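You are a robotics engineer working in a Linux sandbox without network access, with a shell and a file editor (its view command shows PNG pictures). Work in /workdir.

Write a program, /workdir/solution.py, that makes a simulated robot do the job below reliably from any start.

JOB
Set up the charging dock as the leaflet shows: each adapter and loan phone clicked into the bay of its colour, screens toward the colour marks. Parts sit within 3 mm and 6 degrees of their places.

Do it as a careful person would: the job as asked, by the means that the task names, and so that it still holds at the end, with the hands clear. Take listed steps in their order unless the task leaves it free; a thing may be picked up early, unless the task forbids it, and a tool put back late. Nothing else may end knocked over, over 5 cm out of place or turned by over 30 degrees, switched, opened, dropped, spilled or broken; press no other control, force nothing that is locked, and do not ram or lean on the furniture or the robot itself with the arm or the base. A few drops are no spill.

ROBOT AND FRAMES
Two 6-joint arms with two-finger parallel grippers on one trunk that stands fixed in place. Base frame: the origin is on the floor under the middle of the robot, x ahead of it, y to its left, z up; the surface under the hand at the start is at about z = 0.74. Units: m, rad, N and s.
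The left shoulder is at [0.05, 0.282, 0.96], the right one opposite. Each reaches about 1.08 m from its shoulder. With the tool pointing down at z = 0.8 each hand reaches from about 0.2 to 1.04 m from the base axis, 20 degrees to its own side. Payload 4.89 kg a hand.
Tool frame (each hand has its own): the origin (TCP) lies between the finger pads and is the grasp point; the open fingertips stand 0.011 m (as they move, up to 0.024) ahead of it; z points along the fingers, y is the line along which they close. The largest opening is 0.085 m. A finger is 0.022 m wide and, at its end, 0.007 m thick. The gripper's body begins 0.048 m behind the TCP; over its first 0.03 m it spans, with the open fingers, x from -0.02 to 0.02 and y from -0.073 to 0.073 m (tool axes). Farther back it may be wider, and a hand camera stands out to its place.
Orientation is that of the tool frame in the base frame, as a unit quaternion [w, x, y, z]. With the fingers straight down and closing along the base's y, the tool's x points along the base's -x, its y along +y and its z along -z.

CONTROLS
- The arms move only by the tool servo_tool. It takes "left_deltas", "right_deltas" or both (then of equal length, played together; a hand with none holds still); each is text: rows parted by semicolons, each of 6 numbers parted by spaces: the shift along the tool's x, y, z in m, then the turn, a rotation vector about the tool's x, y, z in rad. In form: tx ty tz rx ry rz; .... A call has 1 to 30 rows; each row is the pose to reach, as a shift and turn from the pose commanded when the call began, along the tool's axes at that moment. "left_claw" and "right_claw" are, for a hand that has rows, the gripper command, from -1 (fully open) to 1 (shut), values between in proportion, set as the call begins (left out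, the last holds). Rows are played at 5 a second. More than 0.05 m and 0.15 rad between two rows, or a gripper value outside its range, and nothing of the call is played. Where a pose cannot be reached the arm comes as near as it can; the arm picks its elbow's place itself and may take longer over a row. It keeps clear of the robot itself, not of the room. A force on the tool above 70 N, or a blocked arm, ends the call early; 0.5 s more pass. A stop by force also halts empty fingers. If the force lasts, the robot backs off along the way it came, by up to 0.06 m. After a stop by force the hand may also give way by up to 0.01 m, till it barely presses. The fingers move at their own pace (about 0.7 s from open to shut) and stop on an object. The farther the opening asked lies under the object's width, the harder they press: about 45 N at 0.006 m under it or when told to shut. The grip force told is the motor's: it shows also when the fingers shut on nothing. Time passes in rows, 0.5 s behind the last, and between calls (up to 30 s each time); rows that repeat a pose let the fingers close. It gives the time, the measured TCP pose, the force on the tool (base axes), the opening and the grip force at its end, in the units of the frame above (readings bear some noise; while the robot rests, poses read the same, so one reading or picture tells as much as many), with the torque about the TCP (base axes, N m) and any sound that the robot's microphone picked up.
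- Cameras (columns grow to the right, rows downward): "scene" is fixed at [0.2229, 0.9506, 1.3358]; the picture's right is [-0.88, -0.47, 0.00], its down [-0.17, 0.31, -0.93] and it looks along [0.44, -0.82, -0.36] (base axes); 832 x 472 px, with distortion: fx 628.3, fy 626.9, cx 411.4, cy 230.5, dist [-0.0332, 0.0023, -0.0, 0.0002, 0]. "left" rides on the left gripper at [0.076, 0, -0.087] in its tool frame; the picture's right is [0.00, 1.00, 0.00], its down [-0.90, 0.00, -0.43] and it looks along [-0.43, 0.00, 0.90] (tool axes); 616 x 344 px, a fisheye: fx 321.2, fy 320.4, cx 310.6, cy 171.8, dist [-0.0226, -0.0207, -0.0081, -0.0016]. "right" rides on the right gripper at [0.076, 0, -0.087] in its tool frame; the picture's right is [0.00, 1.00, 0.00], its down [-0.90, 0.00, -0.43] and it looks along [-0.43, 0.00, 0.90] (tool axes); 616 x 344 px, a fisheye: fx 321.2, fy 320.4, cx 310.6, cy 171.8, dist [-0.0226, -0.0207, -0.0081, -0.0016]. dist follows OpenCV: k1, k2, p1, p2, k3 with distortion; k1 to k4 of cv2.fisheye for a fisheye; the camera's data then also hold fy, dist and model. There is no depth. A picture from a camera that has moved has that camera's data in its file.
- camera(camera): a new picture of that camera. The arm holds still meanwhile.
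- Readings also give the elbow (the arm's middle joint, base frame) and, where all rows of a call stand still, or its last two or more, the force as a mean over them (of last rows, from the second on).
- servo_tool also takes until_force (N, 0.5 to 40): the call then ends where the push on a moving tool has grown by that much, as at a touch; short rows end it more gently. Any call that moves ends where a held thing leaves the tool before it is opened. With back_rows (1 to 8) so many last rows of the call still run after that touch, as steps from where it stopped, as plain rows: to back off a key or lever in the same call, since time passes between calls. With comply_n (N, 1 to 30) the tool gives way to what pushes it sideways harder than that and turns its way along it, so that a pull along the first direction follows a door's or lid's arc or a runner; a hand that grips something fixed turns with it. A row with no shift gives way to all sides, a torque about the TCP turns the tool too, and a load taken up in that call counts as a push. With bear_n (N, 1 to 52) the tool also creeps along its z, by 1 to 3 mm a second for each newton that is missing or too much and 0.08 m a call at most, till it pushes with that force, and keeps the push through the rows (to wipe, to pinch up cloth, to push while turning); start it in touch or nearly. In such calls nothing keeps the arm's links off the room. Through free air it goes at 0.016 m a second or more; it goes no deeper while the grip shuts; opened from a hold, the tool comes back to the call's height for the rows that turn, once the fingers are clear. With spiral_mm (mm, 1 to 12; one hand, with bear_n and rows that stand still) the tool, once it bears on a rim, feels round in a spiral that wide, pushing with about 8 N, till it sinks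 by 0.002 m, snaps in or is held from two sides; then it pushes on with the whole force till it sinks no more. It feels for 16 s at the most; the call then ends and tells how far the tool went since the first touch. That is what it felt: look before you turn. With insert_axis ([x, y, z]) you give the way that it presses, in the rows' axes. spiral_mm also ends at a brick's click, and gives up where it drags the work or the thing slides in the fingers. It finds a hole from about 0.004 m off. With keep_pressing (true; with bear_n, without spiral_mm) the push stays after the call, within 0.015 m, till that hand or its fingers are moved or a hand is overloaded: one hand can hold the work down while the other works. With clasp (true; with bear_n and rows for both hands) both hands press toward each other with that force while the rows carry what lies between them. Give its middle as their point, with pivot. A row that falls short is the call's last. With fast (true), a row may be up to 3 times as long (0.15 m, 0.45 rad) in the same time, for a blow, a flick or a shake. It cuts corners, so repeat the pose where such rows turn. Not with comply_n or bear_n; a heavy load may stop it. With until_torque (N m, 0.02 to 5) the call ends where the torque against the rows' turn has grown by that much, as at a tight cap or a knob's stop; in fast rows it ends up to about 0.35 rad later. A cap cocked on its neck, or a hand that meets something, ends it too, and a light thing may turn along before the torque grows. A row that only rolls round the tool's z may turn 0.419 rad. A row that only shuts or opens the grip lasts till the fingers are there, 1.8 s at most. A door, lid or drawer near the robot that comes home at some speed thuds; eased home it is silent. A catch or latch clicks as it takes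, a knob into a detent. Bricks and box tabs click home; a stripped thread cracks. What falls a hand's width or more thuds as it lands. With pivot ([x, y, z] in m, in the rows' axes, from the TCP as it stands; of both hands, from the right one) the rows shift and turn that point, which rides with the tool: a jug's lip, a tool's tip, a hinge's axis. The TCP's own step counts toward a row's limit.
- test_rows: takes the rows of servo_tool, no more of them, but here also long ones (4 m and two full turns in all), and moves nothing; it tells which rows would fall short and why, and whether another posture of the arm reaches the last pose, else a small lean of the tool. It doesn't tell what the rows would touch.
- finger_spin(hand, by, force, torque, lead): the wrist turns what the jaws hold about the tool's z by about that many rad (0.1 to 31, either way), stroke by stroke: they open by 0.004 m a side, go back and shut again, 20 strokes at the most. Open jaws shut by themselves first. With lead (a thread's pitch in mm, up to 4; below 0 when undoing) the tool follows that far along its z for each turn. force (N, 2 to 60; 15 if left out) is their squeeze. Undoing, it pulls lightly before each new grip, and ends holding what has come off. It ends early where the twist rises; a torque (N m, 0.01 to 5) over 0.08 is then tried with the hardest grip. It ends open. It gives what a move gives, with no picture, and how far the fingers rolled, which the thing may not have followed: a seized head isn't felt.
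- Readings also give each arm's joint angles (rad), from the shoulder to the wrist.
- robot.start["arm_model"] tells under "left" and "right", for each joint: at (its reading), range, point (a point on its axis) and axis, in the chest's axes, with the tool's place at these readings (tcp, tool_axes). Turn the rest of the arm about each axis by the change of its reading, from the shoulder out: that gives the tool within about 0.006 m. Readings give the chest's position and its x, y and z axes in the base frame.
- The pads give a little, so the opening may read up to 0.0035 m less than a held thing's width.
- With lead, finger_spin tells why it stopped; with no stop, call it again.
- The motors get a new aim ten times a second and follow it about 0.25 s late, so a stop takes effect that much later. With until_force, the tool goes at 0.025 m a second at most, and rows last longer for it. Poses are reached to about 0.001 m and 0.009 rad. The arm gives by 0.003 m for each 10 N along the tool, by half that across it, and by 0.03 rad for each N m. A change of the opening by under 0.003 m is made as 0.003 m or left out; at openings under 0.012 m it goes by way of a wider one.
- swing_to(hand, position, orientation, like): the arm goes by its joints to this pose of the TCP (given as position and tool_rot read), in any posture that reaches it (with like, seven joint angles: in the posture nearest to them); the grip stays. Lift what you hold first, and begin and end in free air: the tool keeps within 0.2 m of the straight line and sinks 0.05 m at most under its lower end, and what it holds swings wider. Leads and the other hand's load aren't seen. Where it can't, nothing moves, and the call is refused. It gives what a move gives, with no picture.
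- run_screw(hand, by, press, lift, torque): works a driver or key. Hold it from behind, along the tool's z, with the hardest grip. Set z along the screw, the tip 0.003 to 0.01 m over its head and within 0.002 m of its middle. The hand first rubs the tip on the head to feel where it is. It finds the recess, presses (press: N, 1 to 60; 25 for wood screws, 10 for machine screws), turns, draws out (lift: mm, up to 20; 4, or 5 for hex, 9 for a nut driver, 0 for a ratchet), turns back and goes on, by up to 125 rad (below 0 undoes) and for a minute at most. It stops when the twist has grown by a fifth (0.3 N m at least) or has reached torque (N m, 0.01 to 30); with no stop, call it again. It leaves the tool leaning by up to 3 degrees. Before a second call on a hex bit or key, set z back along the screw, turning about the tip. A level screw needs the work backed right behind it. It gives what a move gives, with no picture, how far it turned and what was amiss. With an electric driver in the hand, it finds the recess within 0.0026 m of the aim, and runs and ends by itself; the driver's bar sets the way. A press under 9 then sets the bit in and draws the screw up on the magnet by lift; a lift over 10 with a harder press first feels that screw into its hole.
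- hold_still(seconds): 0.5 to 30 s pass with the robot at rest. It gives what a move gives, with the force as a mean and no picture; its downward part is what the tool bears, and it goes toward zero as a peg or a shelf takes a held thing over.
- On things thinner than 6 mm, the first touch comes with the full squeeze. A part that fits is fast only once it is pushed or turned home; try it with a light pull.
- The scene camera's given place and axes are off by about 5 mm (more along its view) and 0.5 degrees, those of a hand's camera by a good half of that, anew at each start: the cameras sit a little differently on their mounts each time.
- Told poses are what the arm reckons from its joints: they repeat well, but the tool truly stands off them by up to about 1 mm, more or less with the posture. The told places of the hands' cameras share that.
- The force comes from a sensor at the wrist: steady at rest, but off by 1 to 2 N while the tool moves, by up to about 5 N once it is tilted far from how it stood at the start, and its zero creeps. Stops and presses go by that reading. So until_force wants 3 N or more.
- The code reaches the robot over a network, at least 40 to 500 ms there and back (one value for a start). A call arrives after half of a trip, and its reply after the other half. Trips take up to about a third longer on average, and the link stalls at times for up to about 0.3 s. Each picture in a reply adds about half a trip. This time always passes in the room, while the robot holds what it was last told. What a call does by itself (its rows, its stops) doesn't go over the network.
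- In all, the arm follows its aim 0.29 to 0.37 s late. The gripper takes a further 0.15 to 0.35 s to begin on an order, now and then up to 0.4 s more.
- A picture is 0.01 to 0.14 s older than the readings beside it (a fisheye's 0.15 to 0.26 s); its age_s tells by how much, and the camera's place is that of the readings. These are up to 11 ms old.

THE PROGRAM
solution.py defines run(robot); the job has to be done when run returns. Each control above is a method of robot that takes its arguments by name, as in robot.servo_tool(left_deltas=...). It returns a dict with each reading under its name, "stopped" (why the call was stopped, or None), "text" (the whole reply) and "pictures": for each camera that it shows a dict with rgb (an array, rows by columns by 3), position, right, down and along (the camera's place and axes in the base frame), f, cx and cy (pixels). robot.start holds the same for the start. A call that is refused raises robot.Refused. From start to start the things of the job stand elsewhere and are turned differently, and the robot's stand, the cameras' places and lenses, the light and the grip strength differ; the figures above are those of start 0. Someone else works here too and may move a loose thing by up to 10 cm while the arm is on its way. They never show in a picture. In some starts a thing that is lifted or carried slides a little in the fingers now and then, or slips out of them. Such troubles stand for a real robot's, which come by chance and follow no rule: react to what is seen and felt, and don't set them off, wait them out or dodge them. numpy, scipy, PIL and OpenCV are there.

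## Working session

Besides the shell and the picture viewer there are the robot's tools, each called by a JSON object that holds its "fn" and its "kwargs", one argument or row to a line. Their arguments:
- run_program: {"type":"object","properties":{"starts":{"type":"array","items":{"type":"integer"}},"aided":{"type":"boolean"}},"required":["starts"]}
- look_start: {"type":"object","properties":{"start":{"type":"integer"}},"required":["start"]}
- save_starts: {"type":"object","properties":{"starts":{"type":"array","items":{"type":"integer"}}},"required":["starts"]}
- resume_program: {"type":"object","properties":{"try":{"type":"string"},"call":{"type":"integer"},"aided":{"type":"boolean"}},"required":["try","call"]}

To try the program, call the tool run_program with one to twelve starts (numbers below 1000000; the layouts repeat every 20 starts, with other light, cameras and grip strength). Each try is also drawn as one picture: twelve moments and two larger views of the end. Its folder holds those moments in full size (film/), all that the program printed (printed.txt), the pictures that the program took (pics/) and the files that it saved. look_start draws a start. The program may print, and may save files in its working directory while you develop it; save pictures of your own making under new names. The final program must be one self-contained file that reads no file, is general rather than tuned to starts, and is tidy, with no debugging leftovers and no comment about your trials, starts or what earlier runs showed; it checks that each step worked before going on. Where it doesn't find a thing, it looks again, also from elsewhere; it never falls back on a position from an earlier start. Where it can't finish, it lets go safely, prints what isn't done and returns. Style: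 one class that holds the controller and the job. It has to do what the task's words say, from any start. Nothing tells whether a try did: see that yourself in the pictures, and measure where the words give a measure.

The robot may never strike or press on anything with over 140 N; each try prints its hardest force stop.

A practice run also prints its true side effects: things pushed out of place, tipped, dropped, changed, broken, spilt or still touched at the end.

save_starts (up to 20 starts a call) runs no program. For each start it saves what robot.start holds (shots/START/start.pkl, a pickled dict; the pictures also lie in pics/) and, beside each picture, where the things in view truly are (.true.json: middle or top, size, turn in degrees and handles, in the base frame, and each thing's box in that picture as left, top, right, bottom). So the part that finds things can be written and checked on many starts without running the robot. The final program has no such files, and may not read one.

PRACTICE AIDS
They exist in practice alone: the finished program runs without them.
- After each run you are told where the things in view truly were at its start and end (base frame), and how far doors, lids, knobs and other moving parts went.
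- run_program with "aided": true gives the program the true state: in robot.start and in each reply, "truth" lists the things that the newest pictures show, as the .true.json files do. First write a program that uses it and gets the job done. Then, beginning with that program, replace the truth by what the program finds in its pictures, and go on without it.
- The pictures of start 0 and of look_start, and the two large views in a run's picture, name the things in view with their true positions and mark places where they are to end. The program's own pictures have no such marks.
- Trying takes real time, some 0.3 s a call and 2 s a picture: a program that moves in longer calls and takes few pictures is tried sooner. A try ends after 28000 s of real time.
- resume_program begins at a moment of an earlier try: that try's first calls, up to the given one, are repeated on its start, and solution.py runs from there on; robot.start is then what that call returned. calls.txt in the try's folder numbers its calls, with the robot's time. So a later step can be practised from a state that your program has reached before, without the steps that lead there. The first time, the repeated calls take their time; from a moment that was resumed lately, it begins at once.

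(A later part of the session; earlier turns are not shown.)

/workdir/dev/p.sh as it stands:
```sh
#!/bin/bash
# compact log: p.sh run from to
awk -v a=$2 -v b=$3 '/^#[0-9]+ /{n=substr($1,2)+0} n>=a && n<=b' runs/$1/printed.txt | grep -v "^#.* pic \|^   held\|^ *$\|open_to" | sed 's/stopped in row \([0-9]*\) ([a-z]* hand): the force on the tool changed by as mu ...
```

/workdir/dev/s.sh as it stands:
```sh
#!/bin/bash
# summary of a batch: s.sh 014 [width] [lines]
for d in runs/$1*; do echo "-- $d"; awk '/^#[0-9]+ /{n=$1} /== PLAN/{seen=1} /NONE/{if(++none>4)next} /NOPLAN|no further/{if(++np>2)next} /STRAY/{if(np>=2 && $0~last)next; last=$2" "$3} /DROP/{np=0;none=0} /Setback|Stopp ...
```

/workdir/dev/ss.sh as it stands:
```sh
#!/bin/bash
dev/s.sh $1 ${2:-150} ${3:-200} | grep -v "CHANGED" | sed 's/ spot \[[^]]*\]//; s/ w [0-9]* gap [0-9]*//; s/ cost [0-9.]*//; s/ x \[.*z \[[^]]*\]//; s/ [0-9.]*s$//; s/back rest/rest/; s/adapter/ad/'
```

```bash
cd /workdir && cat src/c_job.py
```

```text
# ---------------------------------------------------------------- the job

class DockJob:
    """Drives the arms and does the job. A step that doesn't work raises RuntimeError."""

    def __init__(self, robot):
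        self.robot = robot
        self.state = dict(robot.start)
        self.mounts, self.last_seen = {}, {}
        self.whites = {hand: np.ones((1, 3)) for hand in SIDES}
        self.dock, self.bays = None, {}
        self.holders, self.leaflets, self.parts = [], [], []
        self.hand = "left"
        self.held = self.grasp = self.origin = None
        self.clicked = False
        self.surveys = 0
        self.setbacks, self.errand, self.failed_holds = Counter(), None, []

    # ------------------------------------------------------------ the working hand

    @property
    def tool(self):
        turn = Rotation.from_quat(np.roll(self.state[f"{self.hand}_tool_rot"], -1))
        return from_vector(np.r_[self.state[f"{self.hand}_position"], turn.as_rotvec()])

    @property
    def gap(self):
        return self.state[f"{self.hand}_finger_gap"]

    def servo(self, rows, claw=None, **options):
        """Play rows, and tell whether they ran to their end."""
        options[f"{self.hand}_deltas"] = "; ".join(" ".join(f"{value:.5f}" for value in row) for row in rows)
        if claw is not None:
            options[f"{self.hand}_claw"] = float(claw)
        self.state.update(self.robot.servo_tool(**options))
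        self.clicked |= any(line.startswith("heard") and ("snap" in line or "click" in line)
                            for line in self.state["text"].splitlines())
        if self.held:
            self.held.frame = self.tool @ inv(self.grasp)
            if self.gap < 0.002 or "left the tool" in (self.state["stopped"] or ""):
                self.lose(self.held, "slipped out of the fingers")
        return not self.state["stopped"]

    def forget(self, part):
        self.parts = [other for other in self.parts if other is not part]
        x, y, z = middle_of(part.kind, part.frame)
        self.last_seen[name_of(part)] = [np.array([x, y, min(z, BENCH_Z + 0.06)])]

    def lose(self, part, reason):
        self.held = None
        self.forget(part)
        raise RuntimeError(f"the {name_of(part)} {reason}")

    def follow(self, poses, **options):
        return all(self.servo([to_vector(inv(self.tool) @ frame) for frame in poses[first:first + 30]], **options)
                   for first in range(0, len(poses), 30))

    def move(self, goal, step=0.01, **options):
        return self.follow([*line(self.tool, goal, step), goal], **options)

    def open_to(self, gap):
        if abs(self.gap - gap) > 0.003:
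            self.servo(np.zeros((1, 6)), claw=max(-1, 1 - 2 * gap / WIDEST))

    def look(self):
        hand = self.hand
        picture = self.robot.camera(camera=hand)["pictures"][hand]
        self.whites[hand] = np.vstack([self.whites[hand], white_samples(picture)])
        return make_view(picture, self.tool, self.gap, self.mounts.get(hand, pose()), np.median(self.whites[hand], 0))

    def look_across(self):
        """A picture of the held part from the parked hand, which bends its wrist toward it meanwhile."""
        hand, part = self.hand, self.held
        wrist = home(OTHER[hand]) @ pose(z=-HAND)
        way = middle_of(part.kind, inv(wrist) @ part.frame)
        self.hand, self.held = OTHER[hand], None
        try:
            self.move(wrist @ from_vector([0, 0, 0, *np.cross((0, 0, 1), way / norm(way))]) @ pose(z=HAND), 0.03)
            view = self.look()
            self.park()
        finally:
            self.hand, self.held = hand, part
        return view

    # ------------------------------------------------------------ free ways

    def scenery(self, without=None):
        """Boxes round all that is known, sorted by how it looks."""
        other = room_boxes(self.dock) + [piece for frame in self.leaflets for piece in leaflet_boxes(frame)]
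        other += [piece for part in self.parts if part is not without for piece in part_boxes(part.kind, part.frame)]
        marks = {colour: [box(self.dock @ pose(y=y), (-8, 8), (-27, 27), (-0.7, 0.1))] for colour, y in self.bays.items()}
        return dict(marks, other=other, dock=dock_boxes(self.dock),
                    wood=[piece for frame in self.holders for piece in holder_boxes(frame)],
                    bench=[box(self.dock, (-184, 400), (-1000, 1000), (-60, -14))])

    def obstacles(self, without=None):
        if self.dock is None:
            return [box(pose(z=BENCH_Z), (300, 1200), (-1000, 1000), (0, 200))]
        return sum(self.scenery(without).values(), [])

    def route(self, goal):
        """Legs of tool poses that lead clear of everything to the goal, or None."""
        ends = np.array([posture(self.hand, self.tool), posture(self.hand, goal)])
        spheres, boxes = hand_spheres(self.gap), self.obstacles(self.held)
        if self.held:
            spheres = np.vstack([spheres, np.pad(part_points(self.held.kind, inv(self.grasp)), ((0, 0), (0, 1)))])
        room = clearance(self.hand, ends, spheres, boxes)
        if not in_reach(ends[1]) or room[1] < 0.004:
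            return None
        ways = [(leave + arrive[::-1], cost + more) for (leave, cost), (arrive, more)
                in product(ways_out(self.hand, self.tool, goal), ways_out(self.hand, goal, self.tool))]
        ways.sort(key=lambda way: way[1])
        for (margin, slope), (stops, _) in product(((0.018, 0.001), (0.006, 0.0002)), ways):
            path = np.vstack([sweep(self.hand, a, b, 0.01) for a, b in zip(stops, stops[1:])])
            ramp = slope * np.arange(len(path)) - 0.002
            wanted = np.minimum(np.minimum(room[0] + ramp, room[1] + ramp[::-1]), margin)
            if (clearance(self.hand, path, spheres, boxes) > wanted).all():
                step = 0.025 if self.held else 0.038
                return [arm_shape(self.hand, sweep(self.hand, a, b, step))[0] for a, b in zip(stops, stops[1:])]
        return None

    def travel(self, *goals):
        """Go to the first of the goals that has a free way."""
        legs = next(filter(None, map(self.route, goals)), None)
        if not legs:
            raise RuntimeError(f"there is no free way for the {self.hand} hand")
        for leg in legs:
            if not self.follow([*leg, leg[-1]]) or stride(self.tool, leg[-1]) > 0.015:
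                raise RuntimeError(f"the {self.hand} hand was held up on its way")

    def park(self):
        if stride(self.tool, home(self.hand)) > 0.02:
            self.travel(home(self.hand))

    def use(self, hand):
        if hand != self.hand:
            self.park()
            self.hand = hand

    # ------------------------------------------------------------ finding things

    def look_at(self, target, distance, yaw=0, pitch=25):
        """A picture of a point from about this side, or None where the hand can't get there."""
        eyes = (eye_pose(target - (back, 0, 0), distance + away, yaw * turn, pitch + (25 - pitch) * ease)
                for turn, back, ease, away in product((1, 0.6), (0, 0.05, 0.1, 0.2), (0, 0.4), (0, 0.06)))
        eye = next(filter(self.route, eyes), None)
        if eye is None:
            return None
        self.travel(eye)
        return self.look()

    def look_round(self, sights):
        return list(filter(None, (self.look_at(*sight) for sight in sights)))

    def overview(self):
        view = self.look_at((self.dock @ pose(-0.03, 0.04 * SIDES[self.hand]))[:3, 3], 0.42, pitch=22)
        if view is None:
            raise RuntimeError(f"the {self.hand} hand can't get over the bench")
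        return view

    def find_dock(self):
        for hand, (ahead, distance), aside in product(("right", "left"), ((0.8, 0.53), (0.76, 0.47)), (0, 0.1, -0.1)):
            self.use(hand)
            self.travel(eye_pose((ahead, aside, BENCH_Z), distance, pitch=40))
            if found := find_dock(self.look()):
                self.dock, self.bays = found
                self.leaflets = [self.dock @ pose(0.085, y, -DOCK_HEIGHT) for y in (-0.02, 0.14)]
                return
        raise RuntimeError("the dock is not to be seen")

    def scan(self):
        """Pictures of the working hand's half of the bench, from other places each time."""
        shift, views = (0, 0.03, -0.03)[self.surveys % 3], []
        for x, y, pitch in ((-0.09, 0.31, 8), (0.12, 0.31, 22), (0.12, 0.12, 22), (-0.09, 0.10, 8)):
            x, y, _ = self.dock[:3, 3] + (x - abs(shift), (y + shift) * SIDES[self.hand], 0)
            self.travel(*[eye_pose((x - back, y, BENCH_Z), 0.42, pitch=pitch + lean)
                          for back in (0, 0.05, 0.1, 0.2) for lean in (0, 7, 14)])
            self.open_to(WIDEST)
            views.append(self.look())
        return views

    def calibrate(self, views):
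        """See the marks from some more sides, to learn how the camera sits on the hand."""
        target = (self.dock @ pose(y=0.06 * SIDES[self.hand]))[:3, 3]
        views = views + self.look_round([(target, 0.29, -70, 25), (target, 0.30, 0, 40),
                                         (target, 0.29, 70, 25), (target, 0.27, 0, 22)])
        mount, dock, miss = fit_mount(views, self.dock, mark_edges(self.bays))
        if miss > 0.6:
            raise RuntimeError(f"the {self.hand} camera's views of the marks don't agree")
        self.mounts[self.hand], self.dock = mount, dock

    def survey(self):
        """Look over the whole bench, and find all parts that are not yet in the dock."""
        if self.dock is None:
            self.find_dock()
        views = []
        for hand in sorted(SIDES, key=lambda hand: hand != self.hand):
            self.use(hand)
            views += self.scan()
            if hand not in self.mounts:
                self.calibrate(views[-4:])
        self.surveys += 1
        self.take_stock(views)
        for view in views:
            explain(view, self.scenery())
        for part in self.missing():
            self.search(part, views)

    def take_stock(self, views):
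        self.leaflets = find_leaflet(views, self.dock) or self.leaflets
        self.holders = find_holders(views, self.dock)
        self.parts = [part for part in self.parts
                      if part.bay or not part.racked and not is_gone(views, *part_boxes(part.kind, part.frame)[0])]
        for holder in self.holders:
            for part in find_racked(views, holder):
                if name_of(part) in map(name_of, self.missing()) and \
                        all(apart(part.frame, other.frame)[0] > 0.01 for other in self.parts):
                    self.parts.append(part)

    def missing(self):
        wanted = Counter((kind, None if kind == "back rest" else colour) for kind in KINDS for colour in COLOURS)
        wanted.subtract((part.kind, part.colour) for part in self.parts)
        return [new_part(*name) for name in wanted.elements()]

    def search(self, part, views):
        """Look closely at the likeliest places of a part that is in no holder."""
        distance = 0.19 + 0.7 * KINDS[part.kind].size[2]
        sides = [(-75, 45), (0, 12), (75, 45)]
        if part.kind != "adapter":
            sides += [(55, 68), (0, 68), (-55, 68)]
        best, *others = find_spots(views, part, self.dock, self.obstacles(), 3)
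        for spot in [best, *self.last_seen.get(name_of(part), []), *others]:
            if spot[1] * SIDES[self.hand] < -0.05:
                self.use(OTHER[self.hand])
            near = self.look_round((spot, distance, *side) for side in sides)
            for view in near:
                explain(view, self.scenery())
            seats = [seat @ pose(z=0.002, yaw=turn) for turn in (0, np.pi) for bay in self.empty_bays(part.kind)
                     if norm((seat := self.seat(part.kind, bay))[:2, 3] - spot[:2]) < 0.04]
            part.frame = find_stray(near, part, spot, self.obstacles(), seats) if len(near) > 1 else None
            if part.frame is not None:
                self.parts.append(part)
                return

    def has_changed(self):
        """Whether a holder or a loose adapter is no longer where it was seen."""
        views = [self.overview()]
        boxes = [holder_boxes(frame)[0] for frame in self.holders]
        boxes += [part_boxes(part.kind, part.frame)[0] for part in self.loose("adapter")]
        return any(is_gone(views, *piece) for piece in boxes)

    def see_part(self, part, reach, least):
        """Look at a part that rests near where it was seen last; it is lost if it fits worse than least."""
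        tries = offsets(span(reach, 0.0007), span(reach, 0.0007), yaw=span(reach * 20, 2 * DEG))
        pivot = upright(self.tool[:3, 1], middle_of(part.kind, part.frame))
        fit = match([self.look()], part, part.frame, self.obstacles(part), STANDING, tries, pivot)
        if fit.quality < least:
            self.lose(part, "is not where it was")
        if fit.quality > GOOD_FIT:
            part.frame = fit.frame

    def see_held(self, view, anew=False):
        """Find how the part lies in the fingers: as before, unless it has plainly sunk, swung or done both."""
        part, boxes = self.held, self.obstacles(self.held)
        pads, first = between_pads(self.tool), self.origin @ self.grasp
        drops, turns = np.arange(-28, 3, 0.5) * MM, span(14, 0.5) * DEG
        kept = best = match([view], part, part.frame, boxes, GRIPPED, pivot=pads)
        merit = max(kept.quality - 0.05 * anew, GOOD_FIT - 0.05)
        for doubt, slack, tries, pivot in (
                (0.05, SUNK, offsets(z=drops), pads),
                (0.05, SUNK, offsets(z=drops), self.tool @ inv(first) @ between_pads(first)),
                (0.05, SWUNG, offsets(pitch=turns), pads),
                (0.17, LOOSE, offsets(z=drops[::2], pitch=turns[::2]), pads)):
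            fit = match([view], part, part.frame, boxes, slack, tries, pivot)
            if fit.quality - doubt > merit and (anew or misfit(part.kind, kept.frame, fit.frame).mean() > 0.0015):
                best, merit = fit, fit.quality - doubt
        part.frame, self.grasp = best.frame, inv(best.frame) @ self.tool

    def see_dock(self, view):
        """The dock's pose as this one picture has it."""
        frame, quality, _ = fit_edges([view], self.dock, mark_edges(self.bays), self.obstacles(), FIXED, (5, 3, 1.5))
        return frame if quality > GOOD_FIT else self.dock

    # ------------------------------------------------------------ planning

    def loose(self, kind):
        return [part for part in self.parts if part.kind == kind and not part.bay]

    def empty_bays(self, kind):
        return [bay for bay in COLOURS if not any(part.kind == kind and part.bay == bay for part in self.parts)]

    def open_bays(self, kind):
        """The bays that are ready for a part of this kind."""
        earlier = list(KINDS)[:list(KINDS).index(kind)]
        return [bay for bay in self.empty_bays(kind) if all(bay not in self.empty_bays(other) for other in earlier)]
< truncated lines 296-302 >
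...h its poses there. A holder's front parts go to the farthest bays."""
        bays = sorted(self.open_bays(part.kind), reverse=part.racked,
                      key=lambda bay: apart(self.seat(part.kind, bay), part.frame)[0])
        return [(bay, frame) for bay in bays if part.colour in (bay, None)
                for frame in twins(part.kind, self.seat(part.kind, bay))]

    def bay_of(self, part):
        """The bay in which a part already stands as it should, if perhaps not yet pushed home."""
        for bay, seat in self.seats(part):
            distance, angle = apart(seat, part.frame)
            if distance < 0.009 and norm(seat[:2, 3] - part.frame[:2, 3]) < 0.004 and angle < 7 * DEG:
                return bay
        return None

    def bench_places(self, part, attitudes):
        """Poses at the roomiest spots of the bench before the dock."""
        boxes = [piece for sort, pieces in self.scenery(part).items() if sort != "bench" for piece in pieces]
        spots = apply(self.dock, [(x, y, -DOCK_HEIGHT) for x in (-0.075, -0.1, -0.12) for y in span(0.36, 0.04)])
        room = np.minimum(box_distance(boxes, spots), 0.04 + 0.4 * KINDS[part.kind].size[2])
        spots = spots[np.argsort(0.05 * norm(spots - self.dock[:3, 3], axis=1) - room)[:6]]
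        places = [set_on(part.kind, attitude, *spot) for spot in spots for attitude in attitudes]
        return [place for place in places if box_distance(boxes, part_points(part.kind, place)).min() > 0.01]

    def stopovers(self, part):
        """Where a part can be laid, and where it can be stood, to be taken anew."""
        lying = self.bench_places(part, [pose(yaw=yaw * DEG, pitch=-np.pi / 2) @ pose(yaw=turn * DEG)
                                         for yaw in (35, -35, 0)
                                         for turn in range(0, 360, 90 if part.kind == "adapter" else 180)])
        if part.kind == "adapter":
            return lying, self.bench_places(part, [pose(yaw=(yaw + turn) * DEG)
                                                   for yaw in (0, 45, -45, 90) for turn in (0, 180)])
        bays = sorted(self.open_bays(part.kind), key=lambda bay: bay != part.colour)
        return lying, [self.seat(part.kind, bay) @ pose(yaw=turn) for turn in (0, np.pi) for bay in bays]

    def holds(self, part, place, grips):
        """The ways to take hold of a part at this place that haven't failed yet, cheapest first."""
        boxes, found = self.obstacles(part), []
        failed = [(hand, tool) for hand, tool, middle in self.failed_holds
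                  if norm(middle - middle_of(part.kind, place)) < 0.005]
        for hand, way in product(SIDES, grips):
            tool, gaps = place @ way.grasp, ((min(way.width + 0.012, WIDEST), 0), (way.width + 0.006, 0.7))
            effort, gap = min((access(hand, tool, gap, boxes) + extra, gap) for gap, extra in gaps)
            if np.isfinite(effort) and all(other != hand or apart(tried, tool)[1] > 8 * DEG for other, tried in failed):
                found.append(SimpleNamespace(**vars(way) | dict(hand=hand, gap=gap, cost=way.cost + effort)))
        return sorted(found, key=lambda hold: hold.cost)

    def best_hold(self, part, holds, goal):
        """The cheapest hold with which the part can also be put at the goal, or None."""
        boxes, best, least = self.obstacles(part), None, np.inf
        for hold in holds:
            tool = goal @ hold.grasp
            sees_marks = tool[:3, 1] @ self.dock[:3, 1] > 0.9
            if hold.cost < least and (sees_marks or not self.in_dock(goal)):
                cost = hold.cost + access(hold.hand, tool, hold.width + RELEASE, boxes)
                if cost < least:
                    best, least = hold, cost
        return best

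    def in_dock(self, frame):
        x, y, z = (inv(self.dock) @ frame)[:3, 3]
        return 0.02 < x < 0.043 and abs(y) < 0.15 and z > -0.004 and frame[2, 2] > 0.9

    def is_taken(self, part, place):
        """Whether another loose part is in the way of a part at this place."""
        boxes = [part_boxes(other.kind, other.frame)[0] for other in self.parts if other is not part and not other.bay]
        return bool(boxes) and box_distance(boxes, apply(place, part_skin(part.kind)[0])).min() < 0.001

    def first_move(self, part, place, stages, grips=()):
        """The hold and goal that begin a way through one goal of each stage, or None. Its last hold is a firm one."""
        holds = self.holds(part, place, firm_grips(part.kind) + other_grips(part.kind) * (len(stages) > 1) + list(grips))
        for goal in stages[0]:
            hold = not self.is_taken(part, goal) and self.best_hold(part, holds, goal)
            if hold and (len(stages) == 1 or self.first_move(part, goal, stages[1:])):
                return hold, goal
        return None

    def plan(self, part):
        """The first move of the shortest way to the part's bay, or None."""
        stages = [*self.stopovers(part), [seat for _, seat in self.seats(part)]]
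        return next(filter(None, (self.first_move(part, part.frame, stages[-count:]) for count in (1, 2, 3))), None)

    def plan_rescue(self, part):
        """A move that brings an awkwardly placed part to the free bench, a plate face up if it can; or None."""
        attitudes = [part.frame]
        if part.kind != "adapter":
            attitudes[:0] = [pose(pitch=pitch * DEG) @ pose(yaw=turn * DEG)
                             for pitch, turn in ((90, 0), (15, 0), (90, 45), (90, -45), (-90, 0))]
        places = [self.bench_places(part, [pose(yaw=yaw * DEG) @ attitude for yaw in (0, 45, -45, 90, -90, 180)])
                  for attitude in attitudes]
        grips = tight_grips(part.kind, part.frame, self.obstacles(part))
        return self.first_move(part, part.frame, [sum(places, [])], grips)

    # ------------------------------------------------------------ handling

    def pick(self, part, hold):
        self.use(hold.hand)
        self.failed_holds.append((hold.hand, part.frame @ hold.grasp, middle_of(part.kind, part.frame)))
        self.open_to(hold.gap)
        self.travel(raised(part.frame @ hold.grasp, LIFT))
        guided = self.in_dock(part.frame)
        if not guided:
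            self.see_part(part, 0.006, FAIR_FIT)
        self.move(raised(part.frame @ hold.grasp, 0.035))
        shallow = hold.bite < 3.5
        if not self.move(raised(part.frame @ hold.grasp, 0.002 * shallow), 0.004, until_force=5):
            self.lose(part, "is not free to be gripped")
        if not guided:
            self.see_part(part, 0.002, 0)
        if shallow and not self.move(raised(part.frame @ hold.grasp, -0.006), 0.001, until_force=3):
            self.move(raised(self.tool, 0.0012))
        elif stride(self.tool, part.frame @ hold.grasp) > 0.0015:
            self.move(part.frame @ hold.grasp)
        self.servo(np.zeros((1, 6)), claw=1)
        if abs(self.gap - hold.width) > 0.003:
            self.lose(part, "was missed by the fingers")
        self.held, self.grasp, self.origin = part, squared(inv(part.frame) @ self.tool, hold.grasp), part.frame
        self.clicked = part.racked = False
        if not self.move(raised(self.tool, LIFT), 0.005, until_force=15):
            self.lose(part, "is caught")
        self.failed_holds.pop()
        self.see_held(self.look())

    def release(self):
        self.held = None
        self.open_to(min(self.gap + RELEASE, WIDEST))
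        self.move(raised(self.tool, LIFT), 0.015)

    def set_down(self, goal):
        self.travel(raised(goal @ self.grasp, LIFT))
        self.see_held(self.look())
        if self.move(raised(goal @ self.grasp, 0.004), 0.004, until_force=5):
            self.move(raised(goal @ self.grasp, -0.006), 0.001, until_force=3)

    def check_pad(self, view):
        """From behind, a back rest's ends look alike: make sure that the held one has its pad at the top."""
        if pad_shade([view], self.held.frame, self.obstacles(self.held)) > 1.3:
            flip = end_over_end(self.held.kind)
            self.grasp, self.origin = flip @ self.grasp, self.origin @ flip
            raise RuntimeError("the back rest is upside down")

    def inspect_rest(self, place):
        """See the held back rest against the bare bench. Held from behind, it is shown to the other hand first."""
        side = SIDES[self.hand]
        if place[0, 0] < 0:
            self.travel(*[self.dock @ pose(-0.108, -y * side, z, yaw * side * DEG) @ self.grasp
                          for z in (0.03, 0.08, 0.14) for yaw in (90, 105) for y in (0.04, 0.12)], self.tool)
            self.check_pad(self.look_across())
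        self.travel(*[self.dock @ shifted(place, -0.108, -place[1, 3] * k, 0.02) @ self.grasp for k in (0.2, 0.6, 1)],
                    self.tool)
        view = self.look()
        self.check_pad(view)
        self.see_held(view, anew=True)

    def insert(self, goal):
        """Stand the held part in its guide in the dock; where it lands on the rim, try a little aside."""
        part, kind, place = self.held, KINDS[self.held.kind], inv(self.dock) @ goal
        if part.kind == "back rest":
            self.inspect_rest(place)
        self.travel(*[self.dock @ shifted(place, kind.hover[0], 0, kind.hover[1] + z) @ self.grasp for z in (0, 0.02)])
        for x, y in NUDGES:
            for height in (0.006, 0.002):
                view = self.look()
                self.see_held(view)
                aim = self.see_dock(view) @ shifted(place, x * MM, y * MM)
                if not self.move(aim @ pose(z=kind.entry + height) @ self.grasp, 0.004, until_force=6):
                    break
            else:
                if self.move(aim @ pose(z=-0.008) @ self.grasp, 0.0015, until_force=kind.push):
                    break
                if (inv(aim) @ part.frame)[2, 3] < 0.6 * kind.entry:
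                    return
            self.move(shifted(self.tool, z=0.012), 0.004)
        raise RuntimeError(f"the {name_of(part)} did not find its way in")

    def press(self, force):
        self.servo(np.zeros((10, 6)), bear_n=force, insert_axis=[float(value) for value in -self.tool[2, :3]])

    def carry(self, part, hold, goal):
        self.pick(part, hold)
        if self.in_dock(goal):
            self.insert(goal)
            goal = shifted(goal, z=max(0, part.frame[2, 3] - goal[2, 3]))
            if part.kind == "phone" and hold.bite > 9 and self.bay_of(part):
                self.press(28)
        else:
            self.set_down(goal)
        self.release()
        part.frame = goal @ pose(pitch=REST_LEAN * (part.kind == "back rest" and self.in_dock(goal)))

    def finish(self, part, bay):
        """Look at a part that stands in its bay; if it has yet to click, press on its top with the fingertips."""
        hold = min(self.holds(part, part.frame, touches(part.kind)), default=None,
                   key=lambda hold: hold.cost + (hold.hand != self.hand))
        if hold is None:
            self.lose(part, "is out of reach in its bay")
        self.use(hold.hand)
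        self.travel(*[raised(part.frame @ hold.grasp, height) for height in (0.02, LIFT)])
        self.see_part(part, 0.003, FAIR_FIT)
        if self.bay_of(part) != bay:
            self.lose(part, "stands askew in its bay")
        if KINDS[part.kind].clicks:
            self.open_to(0.015)
            self.move(raised(part.frame @ hold.grasp, 0.012))
            self.move(raised(part.frame @ hold.grasp, -0.005), 0.003, until_force=6)
            for force in (28, 38):
                if not self.clicked:
                    self.press(force)
            self.move(raised(self.tool, LIFT), 0.015)
            if not self.clicked:
                self.lose(part, "did not click home")

    def let_go(self):
        """Put back what is held, or else lower it onto what is under it, and clear the hand."""
        if self.held:
            with suppress(RuntimeError):
                self.set_down(self.origin)
                self.held.frame, self.held = self.origin, None
        if self.held:
            with suppress(RuntimeError):
                self.move(shifted(self.tool, z=BENCH_Z - self.tool[2, 3]), 0.004, until_force=3)
                self.lose(self.held, "is put down")
        self.release()

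    # ------------------------------------------------------------ the order of work

    def advance(self, kind):
        """Bring one part a move nearer to its bay: strays first, then the nearest in a holder, troublesome ones last."""
        for part in sorted(self.loose(kind), key=lambda part: (
                self.setbacks[name_of(part), part.racked] // 2, part.racked, not self.in_dock(part.frame),
                part.frame[0, 3])):
            self.errand = name_of(part), part.racked
            if not self.seats(part):
                continue
            if not self.bay_of(part) or self.setbacks[self.errand] % 2:
                if move := self.plan(part):
                    self.carry(part, *move)
                elif move := not part.racked and not self.bay_of(part) and self.plan_rescue(part):
                    self.carry(part, *move)
                    self.lose(part, "had to be laid down anew")
                elif not self.bay_of(part):
                    continue
            if bay := self.bay_of(part):
                if not self.clicked:
                    self.finish(part, bay)
                part.frame, part.bay, self.clicked = self.seat(kind, bay), bay, False
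            return
        for part in self.loose(kind):
            self.forget(part)
        self.errand, self.failed_holds = kind, []
        raise RuntimeError(f"no further {kind} is to be seen within reach")

    def work(self):
        """Do the leaflet's steps. A part that is hemmed in gets further turns once others are out of its way."""
        known = False
        for kind in ("adapter", "back rest", *KINDS, *KINDS):
            self.setbacks.clear()
            for _ in range(MOST_MOVES):
                if not self.open_bays(kind) or self.setbacks[self.errand] > MOST_SETBACKS:
                    break
                try:
                    if not known or self.has_changed():
                        self.survey()
                    known = True
                    self.advance(kind)
                except (RuntimeError, ValueError, self.robot.Refused) as trouble:
                    print(f"Setback: {trouble}.")
                    self.setbacks[self.errand] += 1
                    known = False
                    self.let_go()
        self.park()

    def run(self):
        try:
            self.work()
        except (RuntimeError, ValueError, self.robot.Refused) as trouble:
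            print(f"Stopped: {trouble}.")
        left = [f"{kind} in the {bay} bay" for kind in KINDS for bay in self.empty_bays(kind)]
        print("Not done: " + ", ".join(left) + "." if left else "The dock is set up.")


def run(robot):
    DockJob(robot).run()
```

```bash
cd /workdir && dev/ss.sh 023_start106 | head -150
```

```text
-- runs/023_start106
#77 DROP yellow ad [-0.58 48.27 32.83]
#106 STRAY yellow ad 3 q 0.76 ([0.837, 0.15, 0.766], -123.0, 0) TRUE [0.9 0.3 -0] 0/0
#106 PLAN red ad left bite 10.8 tilts 0 0 VIA [-75 0 -14 -0 0 0]
#162 DROP green ad [14.21 -60.96 32.47]
#191 STRAY green ad 3 q 0.78 ([0.768, 0.059, 0.753], 164.0, 90) TRUE [1.5 -0.6 -0] 90/90
#191 PLAN green ad left bite 11.0 tilts 0 0 VIA [-68 5 -1 82 -43 -43]
#209 PLAN green ad left bite 9.3 tilts 45 45 VIA [-75 0 -14 -0 0 0]
#283 PLAN white ad right bite 11.0 tilts 0 0 VIA [-75 0 -14 -0 0 0]
#369 DROP rest [-9.45 -139.67 31.14]
#404 STRAY rest 6 q 0.83 ([0.809, -0.035, 0.75], -92.0, 102) TRUE [1.3 0.7 0.6] 102/7
#404 PLAN rest left bite 7.5 tilts 13 0 VIA [-69 22 -7 27 -87 28]
#422 PLAN rest left bite 5.0 tilts 45 45 VIA [38 44 0 -0 -0 180]
#438 the rest is upside down.
#464 PLAN rest left bite 5.0 tilts 45 45 VIA [38 44 0 -0 -0 180]
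#556 DROP rest [16.14 -182.54 46.86]
#592 STRAY rest 6 q 0.50 ([0.776, -0.048, 0.745], -72.0, 90) TRUE [-0.3 -0.3 0.5] 90/90
#592 PLAN rest left bite 7.5 tilts 0 0 VIA [-69 22 -7 27 -87 28]
#596 the rest is not where it was.
#628 STRAY rest 6 q 0.73 ([0.712, -0.111, 0.745], -74.0, 90) TRUE [-0 -0.6 0.8] 90/90
#628 PLAN rest left bite 5.0 tilts 45 45 VIA [38 -132 0 -0 -0 180]
#664 PLAN rest right bite 10.5 tilts 14 15 VIA [38 -132 0 -0 -0 180]
#691 PLAN rest right bite 10.5 tilts 14 15 VIA [38 -132 0 -0 -0 180]
#717 PLAN rest right bite 10.5 tilts 14 15 VIA [38 -132 0 -0 -0 180]
#754 PLAN rest right bite 10.5 tilts 14 15 VIA [38 -132 0 -0 -0 180]
#780 PLAN rest right bite 10.5 tilts 14 15 VIA [38 -132 0 -0 -0 180]
#805 PLAN rest right bite 10.5 tilts 14 15 VIA [38 -132 0 -0 -0 180]
#830 PLAN rest right bite 10.5 tilts 14 15 VIA [38 -132 0 -0 -0 180]
#855 PLAN rest right bite 10.5 tilts 14 15 VIA [38 -132 0 -0 -0 180]
#881 PLAN rest right bite 10.5 tilts 14 15 VIA [38 -132 0 -0 -0 180]
#906 PLAN rest right bite 10.5 tilts 14 15 VIA [38 -132 0 -0 -0 180]
#932 PLAN rest right bite 10.5 tilts 14 15 VIA [38 -132 0 -0 -0 180]
#969 PLAN rest right bite 10.5 tilts 14 15 VIA [38 -132 0 -0 -0 180]
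#994 PLAN rest right bite 10.5 tilts 14 15 VIA [38 -132 0 -0 -0 180]
#1020 PLAN rest right bite 10.5 tilts 14 15 VIA [38 -132 0 -0 -0 180]
#1051 PLAN rest right bite 10.5 tilts 14 15 VIA [38 -132 0 -0 -0 180]
#1112 PLAN rest right bite 10.5 tilts 14 15 VIA [38 -132 0 -0 -0 180]
#1149 PLAN rest right bite 10.5 tilts 14 15 VIA [38 -132 0 -0 -0 180]
#1174 PLAN rest right bite 10.5 tilts 14 15 VIA [38 -132 0 -0 -0 180]
#1199 PLAN rest right bite 10.5 tilts 14 15 VIA [38 -132 0 -0 -0 180]
#1224 PLAN rest right bite 10.5 tilts 14 15 VIA [38 -132 0 -0 -0 180]
#1249 PLAN rest right bite 10.5 tilts 14 15 VIA [38 -132 0 -0 -0 180]
#1275 PLAN rest right bite 10.5 tilts 14 15 VIA [38 -132 0 -0 -0 180]
#1300 PLAN rest right bite 10.5 tilts 14 15 VIA [38 -132 0 -0 -0 180]
#1331 PLAN rest right bite 10.5 tilts 14 15 VIA [38 -132 0 -0 -0 180]
#1356 PLAN rest right bite 10.5 tilts 14 15 VIA [38 -132 0 -0 -0 180]
#1381 PLAN rest right bite 10.5 tilts 14 15 VIA [38 -132 0 -0 -0 180]
#1407 PLAN rest right bite 10.5 tilts 14 15 VIA [38 -132 0 -0 -0 180]
#1432 PLAN rest right bite 10.5 tilts 14 15 VIA [38 -132 0 -0 -0 180]
#1458 PLAN rest right bite 10.5 tilts 14 15 VIA [38 -132 0 -0 -0 180]
#1483 PLAN rest right bite 10.5 tilts 14 15 VIA [38 -132 0 -0 -0 180]
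#1509 PLAN rest right bite 10.5 tilts 14 15 VIA [38 -132 0 -0 -0 180]
#1535 PLAN rest right bite 10.5 tilts 14 15 VIA [38 -132 0 -0 -0 180]
#1560 PLAN rest right bite 10.5 tilts 14 15 VIA [38 -132 0 -0 -0 180]
#1586 PLAN rest right bite 10.5 tilts 14 15 VIA [38 -132 0 -0 -0 180]
#1611 PLAN rest right bite 10.5 tilts 14 15 VIA [38 -132 0 -0 -0 180]
#1637 PLAN rest right bite 10.5 tilts 14 15 VIA [38 -132 0 -0 -0 180]
#1662 PLAN rest right bite 10.5 tilts 14 15 VIA [38 -132 0 -0 -0 180]
#1694 PLAN rest right bite 10.5 tilts 14 15 VIA [38 -132 0 -0 -0 180]
#1719 PLAN rest right bite 10.5 tilts 14 15 VIA [38 -132 0 -0 -0 180]
#1757 PLAN rest right bite 10.5 tilts 14 15 VIA [38 -132 0 -0 -0 180]
#1783 PLAN rest right bite 10.5 tilts 14 15 VIA [38 -132 0 -0 -0 180]
#1808 PLAN rest right bite 10.5 tilts 14 15 VIA [38 -132 0 -0 -0 180]
#1833 PLAN rest right bite 10.5 tilts 14 15 VIA [38 -132 0 -0 -0 180]
#1871 PLAN rest right bite 10.5 tilts 14 15 VIA [38 -132 0 -0 -0 180]
#1897 PLAN rest right bite 10.5 tilts 14 15 VIA [38 -132 0 -0 -0 180]
#1923 PLAN rest right bite 10.5 tilts 14 15 VIA [38 -132 0 -0 -0 180]
#1948 PLAN rest right bite 10.5 tilts 14 15 VIA [38 -132 0 -0 -0 180]
#1974 PLAN rest right bite 10.5 tilts 14 15 VIA [38 -132 0 -0 -0 180]
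#2011 PLAN rest right bite 10.5 tilts 14 15 VIA [38 -132 0 -0 -0 180]
#2036 PLAN rest right bite 10.5 tilts 14 15 VIA [38 -132 0 -0 -0 180]
#2074 DROP green phone [-57.32 120.14 57.32]
#2110 STRAY rest 6 q 0.28 ([0.873, 0.232, 0.792], -90.0, 2) NONE
#2123 STRAY rest 6 q 0.35 ([0.881, -0.032, 0.792], 90.0, 1) NONE
#2139 STRAY rest 6 q 0.28 ([0.873, 0.232, 0.792], -90.0, 2) NONE
#2151 STRAY rest 6 q 0.21 ([0.873, 0.232, 0.792], -90.0, 2) NONE
#2166 STRAY green phone 6 q 0.75 ([0.785, 0.272, 0.769], 97.0, 90) TRUE [1.8 0.3 0.2] 90/90
#2166 NOPLAN green phone
#2166 PLAN green phone left bite 11.0 tilts 0 45 VIA [-182 0 10 -35 85 -35]
#2183 the green phone had to be laid down anew.
#2240 STRAY rest 6 q 0.51 ([0.874, 0.056, 0.792], -90.0, 0) TRUE [178.3 -36.2 46.1] 0/87
#2252 STRAY green phone 6 q 0.83 ([0.717, 0.091, 0.744], -89.0, 90) TRUE [1.6 0.5 -0.4] 90/90
#2252 PLAN green phone left bite 5.4 tilts 45 45
#2295 DROP red phone [-66.84 246.62 46.4]
#2330 STRAY rest 6 q 0.26 ([0.874, 0.144, 0.792], -90.0, 1) NONE
#2342 STRAY rest 6 q 0.35 ([0.881, -0.032, 0.792], 90.0, 1) NONE
#2354 STRAY rest 6 q 0.25 ([0.873, 0.232, 0.792], -90.0, 2) NONE
#2367 STRAY rest 6 q 0.24 ([0.873, 0.232, 0.792], -90.0, 2) NONE
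#2381 STRAY red phone 6 q 0.73 ([0.793, 0.2, 0.769], 99.0, 90) TRUE [1.8 -0.1 0.1] 90/90
#2381 NOPLAN red phone
#2381 PLAN red phone left bite 10.9 tilts 45 47 VIA [-136 -0 -13 -0 15 0]
#2399 the red phone had to be laid down anew.
#2432 STRAY rest 6 q 0.49 ([0.874, 0.144, 0.792], -90.0, 1) TRUE [155.1 37.4 47.6] 1/90
#2444 STRAY red phone 6 q 0.80 ([0.739, 0.115, 0.744], -72.0, 90) TRUE [1.4 0.2 -0.5] 90/90
#2444 PLAN red phone left bite 5.4 tilts 45 45
#2504 NOPLAN rest
#2504 PLAN rest left bite 4.0 tilts 0 0 VIA [-62 0 -7 -0 -90 0]
#2507 the rest is not where it was.
#2540 STRAY rest 6 q 0.73 ([0.881, -0.032, 0.792], 90.0, 1) TRUE [0.7 -0.1 1.1] 1/1
#2540 PLAN rest right bite 7.7 tilts 60 61 VIA [-107 -7 -13 -6 14 45]
#2557 the rest had to be laid down anew.
#2589 PLAN rest left bite 2.6 tilts 0 0 VIA [-138 -0 -12 -0 90 -0]
#2597 the rest was missed by the fingers.
#2630 PLAN rest left bite 1.9 tilts 0 0 VIA [-138 -0 -12 -0 90 -0]
#2638 the rest was missed by the fingers.
#2671 PLAN rest left bite 1.9 tilts 0 0 VIA [-138 -0 -12 -0 90 -0]
#2679 the rest was missed by the fingers.
#2712 PLAN rest left bite 1.9 tilts 0 0 VIA [-138 -0 -12 -0 90 -0]
#2729 the rest had to be laid down anew.
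```

```bash
cd /workdir && dev/ss.sh 023_start117 | head -120
```

```text
-- runs/023_start117
#80 DROP white ad [-30.73 -149.95 32.56]
#109 STRAY white ad 3 q 0.74 ([0.738, -0.188, 0.745], 59.0, 90) TRUE [0.8 -0.2 -0] 90/90
#122 DROP red ad [32.95 -188.47 89.81]
#153 STRAY red ad 3 q 0.39 ([0.887, -0.216, 0.747], -90.0, 114) NONE
#160 STRAY red ad 3 q 0.31 ([0.822, -0.246, 0.752], 20.0, 0) NONE
#167 STRAY red ad 3 q 0.30 ([0.822, -0.246, 0.752], 20.0, 0) NONE
#175 STRAY red ad 3 q 0.24 ([0.868, -0.088, 0.752], 78.0, 0) NONE
#175 PLAN white ad right bite 6.4 tilts 60 30 VIA [-75 0 -14 -0 0 0]
#186 REAL SLIP
#215 STRAY red ad 3 q 0.59 ([0.887, -0.216, 0.747], -90.0, 114) TRUE [0.7 6.8 0.4] 114/90
#221 STRAY white ad 3 q 0.56 ([0.764, -0.137, 0.753], 18.0, 90) TRUE [0.2 1.1 -4.8] 90/1
#221 PLAN yellow ad right bite 5.0 tilts 15 15 VIA [-75 0 -14 -0 0 0]
#268 PLAN green ad right bite 8.0 tilts 0 0 VIA [-75 0 -14 -0 0 0]
#314 NOPLAN red ad
#314 PLAN red ad right bite 4.7 tilts 0 0 VIA [-75 9 -4 78 54 -53]
#322 the red ad was missed by the fingers.
#352 STRAY red ad 3 q 0.50 ([0.888, -0.217, 0.745], -91.0, 90) TRUE [1.4 6.6 0.1] 90/90
#367 the white ad did not find its way in.
#398 STRAY white ad 3 q 0.71 ([0.749, -0.17, 0.745], -125.0, 90) TRUE [0.4 -1.1 -0] 90/90
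#398 PLAN white ad right bite 8.8 tilts 0 0 VIA [-68 5 -9 107 34 -107]
#415 PLAN white ad right bite 6.4 tilts 60 30 VIA [-75 0 -14 -0 0 0]
#460 NOPLAN red ad
#460 PLAN red ad right bite 4.6 tilts 15 15 VIA [-74 9 -9 72 68 -72]
#468 the red ad was missed by the fingers.
#499 STRAY red ad 3 q 0.54 ([0.889, -0.22, 0.745], -90.0, 89) TRUE [-3.6 -5.3 -1.7] 89/
#499 PLAN red ad right bite 5.4 tilts 6 6 VIA [-78 -8 -4 -83 -78 -91]
#508 the red ad was missed by the fingers.
#538 PLAN red ad right bite 5.1 tilts 0 0 VIA [-75 9 -9 67 71 -67]
#548 the red ad was missed by the fingers.
#578 PLAN red ad right bite 8.8 tilts 0 0 VIA [-68 5 -9 107 34 -107]
#585 the red ad is not free to be gripped.
#650 DROP rest [-43.93 -179.99 50.81]
#686 STRAY rest 6 q 0.78 ([0.714, -0.247, 0.746], 3.0, 81) TRUE [0.1 0.1 0.9] 81/81
#686 PLAN rest right bite 7.5 tilts 9 0 VIA [-69 22 -7 27 -87 27]
#703 PLAN rest right bite 5.0 tilts 45 45 VIA [38 -44 0 -0 0 180]
#769 DROP rest [-15.2 -142.82 44.1]
#804 STRAY rest 6 q 0.79 ([0.713, -0.186, 0.745], -77.0, 90) TRUE [0.3 0.1 0.7] 90/90
#804 PLAN rest left bite 5.0 tilts 45 45 VIA [38 -132 0 -0 0 180]
#860 NOPLAN red ad
#860 PLAN red ad right bite 5.0 tilts 4 4 VIA [-78 -8 -4 -80 -77 -94]
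#864 the red ad is not where it was.
#894 STRAY red ad 3 q 0.79 ([0.892, -0.238, 0.745], -89.0, 90) TRUE [-0 -0.6 -0] 90/90
#894 PLAN red ad right bite 7.1 tilts 15 15 VIA [-68 5 -9 107 34 -107]
#915 PLAN red ad right bite 6.4 tilts 60 30 VIA [-75 0 -14 -0 0 0]
#1001 REAL SLIP
#1038 STRAY green phone 6 q 0.20 ([0.792, 0.236, 0.814], -108.0, 0) NONE
#1051 STRAY green phone 6 q 0.34 ([0.701, 0.267, 0.814], -108.0, 0) NONE
#1066 STRAY green phone 6 q 0.33 ([0.747, 0.251, 0.814], -108.0, 0) NONE
#1081 STRAY green phone 6 q 0.17 ([0.792, 0.236, 0.814], -108.0, 0) NONE
#1115 DROP white phone [-47.9 139.98 54.19]
#1149 STRAY green phone 6 q 0.56 ([0.753, 0.062, 0.802], -103.0, 0) NONE
#1161 STRAY green phone 6 q 0.41 ([0.753, 0.062, 0.802], -103.0, 0) NONE
#1173 STRAY green phone 6 q 0.56 ([0.753, 0.062, 0.802], -103.0, 0) NONE
#1185 STRAY green phone 6 q 0.51 ([0.753, 0.062, 0.802], -103.0, 0) NONE
#1198 STRAY white phone 6 q 0.84 ([0.753, 0.062, 0.802], -103.0, 0) TRUE [1.4 -0.1 0.1] 0/0
#1209 DROP white phone [3.83 -43.9 39.2]
#1243 STRAY green phone 6 q 0.57 ([0.794, -0.12, 0.816], -94.0, 0) NONE
#1256 STRAY green phone 6 q 0.28 ([0.792, 0.236, 0.814], -108.0, 0) NONE
#1269 STRAY green phone 6 q 0.54 ([0.794, -0.12, 0.816], -94.0, 0) NONE
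#1281 STRAY green phone 6 q 0.59 ([0.794, -0.12, 0.816], -94.0, 0) NONE
#1293 STRAY white phone 6 q 0.87 ([0.794, -0.12, 0.816], -94.0, 0) TRUE [0.3 -0.8 0.1] 0/0
#1339 no further phone is to be seen within reach.
#1424 no further phone is to be seen within reach.
#1452 the right hand was held up on its way.
#1455 the right hand was held up on its way.
#1457 the right hand was held up on its way.
#1459 the right hand was held up on its way.
#1649 the right hand was held up on its way.
#1842 the right hand was held up on its way.
#1845 Stopped: the right hand was held up on its way.
```

```bash
cd /workdir && dev/p.sh 023_start106 626 700 | head -120; grep -n "force stop\|over 70\|above 70\|blocked" runs/023_start106/printed.txt | head
```

```text
#627 travel r  [0.6523, -0.0215, 0.8226] [-2.7, 1.0, -2.8] 0.0851   
   STRAY back rest views 6 spot [-122. -212.   -9.] q 0.73 ([0.712, -0.111, 0.745], -74.0, 90) x [0. 0. 1.] z [-0.96 -0.28  0.  ] TRUE [-0.  -0.6  0.8] 90/90
== PLAN back rest left w 48 gap 60 bite 5.0 cost 7.04 tilts 45 45 VIA [  38. -132.    0.   -0.   -0.  180.] 1.0s
#629 travel r  [0.4202, -0.3808, 1.0577] [0.4, -1.0, 0.1] 0.0851   
#631 travel l  [0.6976, -0.1144, 0.8116] [1.1, 1.1, -1.4] 0.0605   
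   see_part back rest [-0.  -0.3  2.7  0.3  0.   0. ] q 0.75 TRUE [2.4 0.7 0.8] 90/90
#633 pick l  [0.696, -0.1164, 0.7994] [0.5, 0.7, -1.1] 0.0605   
#634 pick l {'uf': 5} [0.6957, -0.1156, 0.7638] [0.9, 0.9, -1.4] 0.0605   
   see_part back rest [-0.   0.7 -0.  -0.4  0.  -0. ] q 0.66 TRUE [ 2.7 -0.3  0.8] 90/90
#636 pick l  [0.6948, -0.115, 0.7642] [1.0, 0.7, -1.2] 0.0605   
#637 pick l {'left_claw': 1.0} [0.6947, -0.1149, 0.7642] [1.0, 0.8, -1.3] 0.0479   
#638 pick l {'uf': 15} [0.6949, -0.1145, 0.8091] [1.0, 0.8, -2.1] 0.0479   TRUE [2.5 0.4 0.9] 90/90
   see_held back rest [-0.   0.1  0.2 -0.1  0.  -0. ] [0.78 0.8 ]
#640 travel l  [0.7308, 0.0769, 0.9521] [0.2, -2.2, -1.1] 0.0479   TRUE [ 0.4  0.1 -2.1] 0/0
#641 travel l  [0.7295, 0.0777, 0.8361] [-0.1, -1.6, -0.2] 0.0479   TRUE [ 0.7 -0.8 -2.9] 0/0
#642 look_across r  [0.514, -0.2457, 1.1244] [-2.6, 0.1, -2.2] 0.0851   
#644 travel r  [0.4208, -0.38, 1.0602] [-0.1, -0.1, 0.1] 0.0851   
   pad_shade 0.35
#645 travel l  [0.7496, -0.0064, 0.8971] [0.4, 0.5, -1.6] 0.0479   TRUE [ 0.4  0.6 -2. ] 0/0
#646 travel l  [0.7503, -0.006, 0.8268] [0.3, 0.6, -1.7] 0.0479   TRUE [ 0.7 -0.  -1.8] 0/0
   pad_shade 1.00
   see_held back rest [ 0.5 -0.1 -2.6 -0.  -0.2  0. ] [0.62 0.88]
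#648 travel l  [0.8582, -0.0328, 0.8888] [0.2, -0.5, -2.0] 0.0479   TRUE [ 1.2 -0.3  0.8] 0/0
#649 travel l  [0.8587, -0.0325, 0.8484] [0.4, 0.1, -1.6] 0.0479   TRUE [0.7 0.4 0.2] 0/0
   see_held back rest [-0.2  0.4  0.   0.1  0.  -0.1] [0.83 0.81]
   see_dock [-1.  -0.   0.7 -0.  -0.   0. ] 1.00
#651 insert l {'uf': 6} [0.8576, -0.0326, 0.8303] [0.3, 0.1, -1.4] 0.0479   TRUE [0.6 0.1 0.3] 0/0
   see_held back rest [ 0.1 -0.1 -0.  -0.  -0.   0. ] [0.81 0.81]
   see_dock [-0.7  0.2  0.7 -0.  -0.  -0.1] 1.00
#653 insert l {'uf': 6} [0.8575, -0.0327, 0.825] [0.1, 0.1, -1.5] 0.0479   TRUE [0.8 0.1 0.6] 0/0
#654 insert l {'uf': 8} [0.857, -0.0323, 0.8238] [1.4, -0.1, 0.1] 0.0479 STOP6  TRUE [1.2 0.6 0.6] 0/0
#655 insert l  [0.8575, -0.0316, 0.836] [0.5, 0.0, -2.0] 0.0479   TRUE [ 0.7 -0.   0.5] 0/0
   see_held back rest [ 0.1 -0.  -0.  -0.  -0.   0. ] [0.81 0.84]
   see_dock [-0.9  0.2  0.7 -0.  -0.  -0. ] 1.00
#657 insert l {'uf': 6} [0.8582, -0.0326, 0.8288] [0.8, 0.3, -1.3] 0.0479   TRUE [1.3 0.7 0.8] 0/0
   see_held back rest [ 0.1 -0.1  0.  -0.  -0.   0. ] [0.81 0.81]
   see_dock [-1.   0.   0.7 -0.  -0.  -0. ] 1.00
#659 insert l {'uf': 6} [0.8581, -0.0325, 0.8251] [0.4, -0.2, -1.6] 0.0479   TRUE [1.4 0.7 0.4] 0/0
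#660 insert l {'uf': 8} [0.8586, -0.0325, 0.809] [0.6, 0.0, -0.1] 0.0479 STOP17TRUE [1.8 0.6 0.4] 0/0
#662 release l  [0.8587, -0.0327, 0.8539] [0.4, 0.1, -1.7] 0.056   
#663 travel l  [0.7215, 0.1398, 1.0519] [0.1, -0.3, -1.2] 0.056   
== PLAN back rest right w 48 gap 60 bite 10.5 cost 4.11 tilts 14 15 VIA [  38. -132.    0.   -0.   -0.  180.] 1.3s
#665 travel l  [0.4211, 0.3798, 1.0602] [0.2, 0.0, -0.3] 0.056   
#667 travel r  [0.8711, -0.0325, 0.8558] [-1.4, -0.9, -1.1] 0.0605   
#668 pick r  [0.8716, -0.0325, 0.8477] [-2.1, -0.6, -0.6] 0.0605   
#669 pick r {'uf': 5} [0.8714, -0.0329, 0.8119] [-1.6, -1.2, 0.2] 0.0605   
#670 pick r  [0.8714, -0.0329, 0.8119] [-1.2, -1.1, -0.5] 0.0605   
#671 pick r {'right_claw': 1.0} [0.8713, -0.0329, 0.8119] [-1.2, -1.3, -0.3] 0.0479   
#672 pick r {'uf': 15} [0.8714, -0.0329, 0.8575] [-1.8, -0.2, -2.1] 0.0479   TRUE [ 2.1  0.8 -0.2] 1/1
   see_held back rest [ 3.4  0.2 -0.5  0.1 -4.   0.2] [0.81 0.82]
#674 travel r  [0.8716, -0.0328, 0.8969] [-0.9, -0.8, -1.7] 0.0479   TRUE [2.7 0.9 1.2] 1/5
#675 travel r  [0.7293, 0.1332, 0.8421] [-0.2, 0.1, -1.1] 0.0479   TRUE [-0.6  3.2  1.2] 4/1
#676 look_across l  [0.5334, 0.292, 1.1067] [-0.4, -0.4, -0.7] 0.056   
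#678 travel l  [0.4197, 0.3798, 1.0596] [0.3, 0.0, -0.8] 0.056   
   pad_shade 0.30
#679 travel r  [0.762, -0.0065, 0.8323] [-2.5, 0.1, -2.2] 0.0479   TRUE [2.6 0.7 1.1] 3/0
   pad_shade 1.00
   see_held back rest [-4.1 -0.8  1.3 -0.   4.9  0.1] [0.51 0.81]
#681 travel r  [0.7617, -0.0065, 0.8723] [-1.9, -0.6, -2.8] 0.0479   TRUE [ 1.1 -0.1 -0.2] 3/5
#682 travel r  [0.8705, -0.0329, 0.8517] [-2.6, -1.1, -1.5] 0.0479   TRUE [ 1.7  0.2 -0. ] 1/1
   see_held back rest [ 0.3 -0.1 -1.3  0.1 -2.6  0. ] [0.74 0.85]
   see_dock [ 1.   0.2  0.2 -0.  -0.   0.1] 1.00
#684 insert r {'uf': 6} [0.8696, -0.0331, 0.8319] [-1.9, -0.3, -2.0] 0.0479   TRUE [ 0.5 -0.5  0.9] 1/0
   see_held back rest [-0.2  0.3  1.5  0.   0.  -0. ] [0.89 0.78]
   see_dock [ 1.   0.4  0.2 -0.  -0.   0.1] 1.00
#686 insert r {'uf': 6} [0.8696, -0.0332, 0.8267] [-1.4, -0.6, -1.4] 0.0479   TRUE [ 0.1 -0.3 -0.4] 2/0
#687 insert r {'uf': 8} [0.8689, -0.0328, 0.8115] [-2.0, -0.7, 0.0] 0.0479 STOP15TRUE [-0.2  0.3 -0.3] 2/0
#689 release r  [0.8691, -0.0322, 0.8566] [-3.0, -0.8, -2.0] 0.0568   
#690 travel r  [0.7215, 0.06, 1.0517] [0.3, -0.5, -0.5] 0.0568   
== PLAN back rest right w 48 gap 60 bite 10.5 cost 4.11 tilts 14 15 VIA [  38. -132.    0.   -0.   -0.  180.] 1.3s
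#693 travel r  [0.8711, -0.0342, 0.8586] [-1.4, -0.8, -1.4] 0.0596   
#694 pick r  [0.8715, -0.0319, 0.8478] [-2.2, -1.3, -0.5] 0.0596   
#695 pick r {'uf': 5} [0.8714, -0.033, 0.8122] [-1.5, -0.8, -0.8] 0.0596   
#696 pick r  [0.8716, -0.0332, 0.8134] [-1.6, -1.3, -1.2] 0.0596   
#697 pick r {'right_claw': 1.0} [0.8715, -0.0331, 0.8136] [-1.2, -1.2, -1.2] 0.0479   
#698 pick r {'uf': 15} [0.8717, -0.0328, 0.858] [-1.7, -1.1, -2.6] 0.0479   TRUE [2.  0.7 0.4] 1/1
   see_held back rest [ 3.4  0.2 -0.4 -0.  -3.9 -0.1] [0.81 0.68]
#700 travel r  [0.872, -0.0332, 0.8982] [-1.5, -0.1, -2.2] 0.0479   TRUE [2.5 0.4 0.9] 1/5
```

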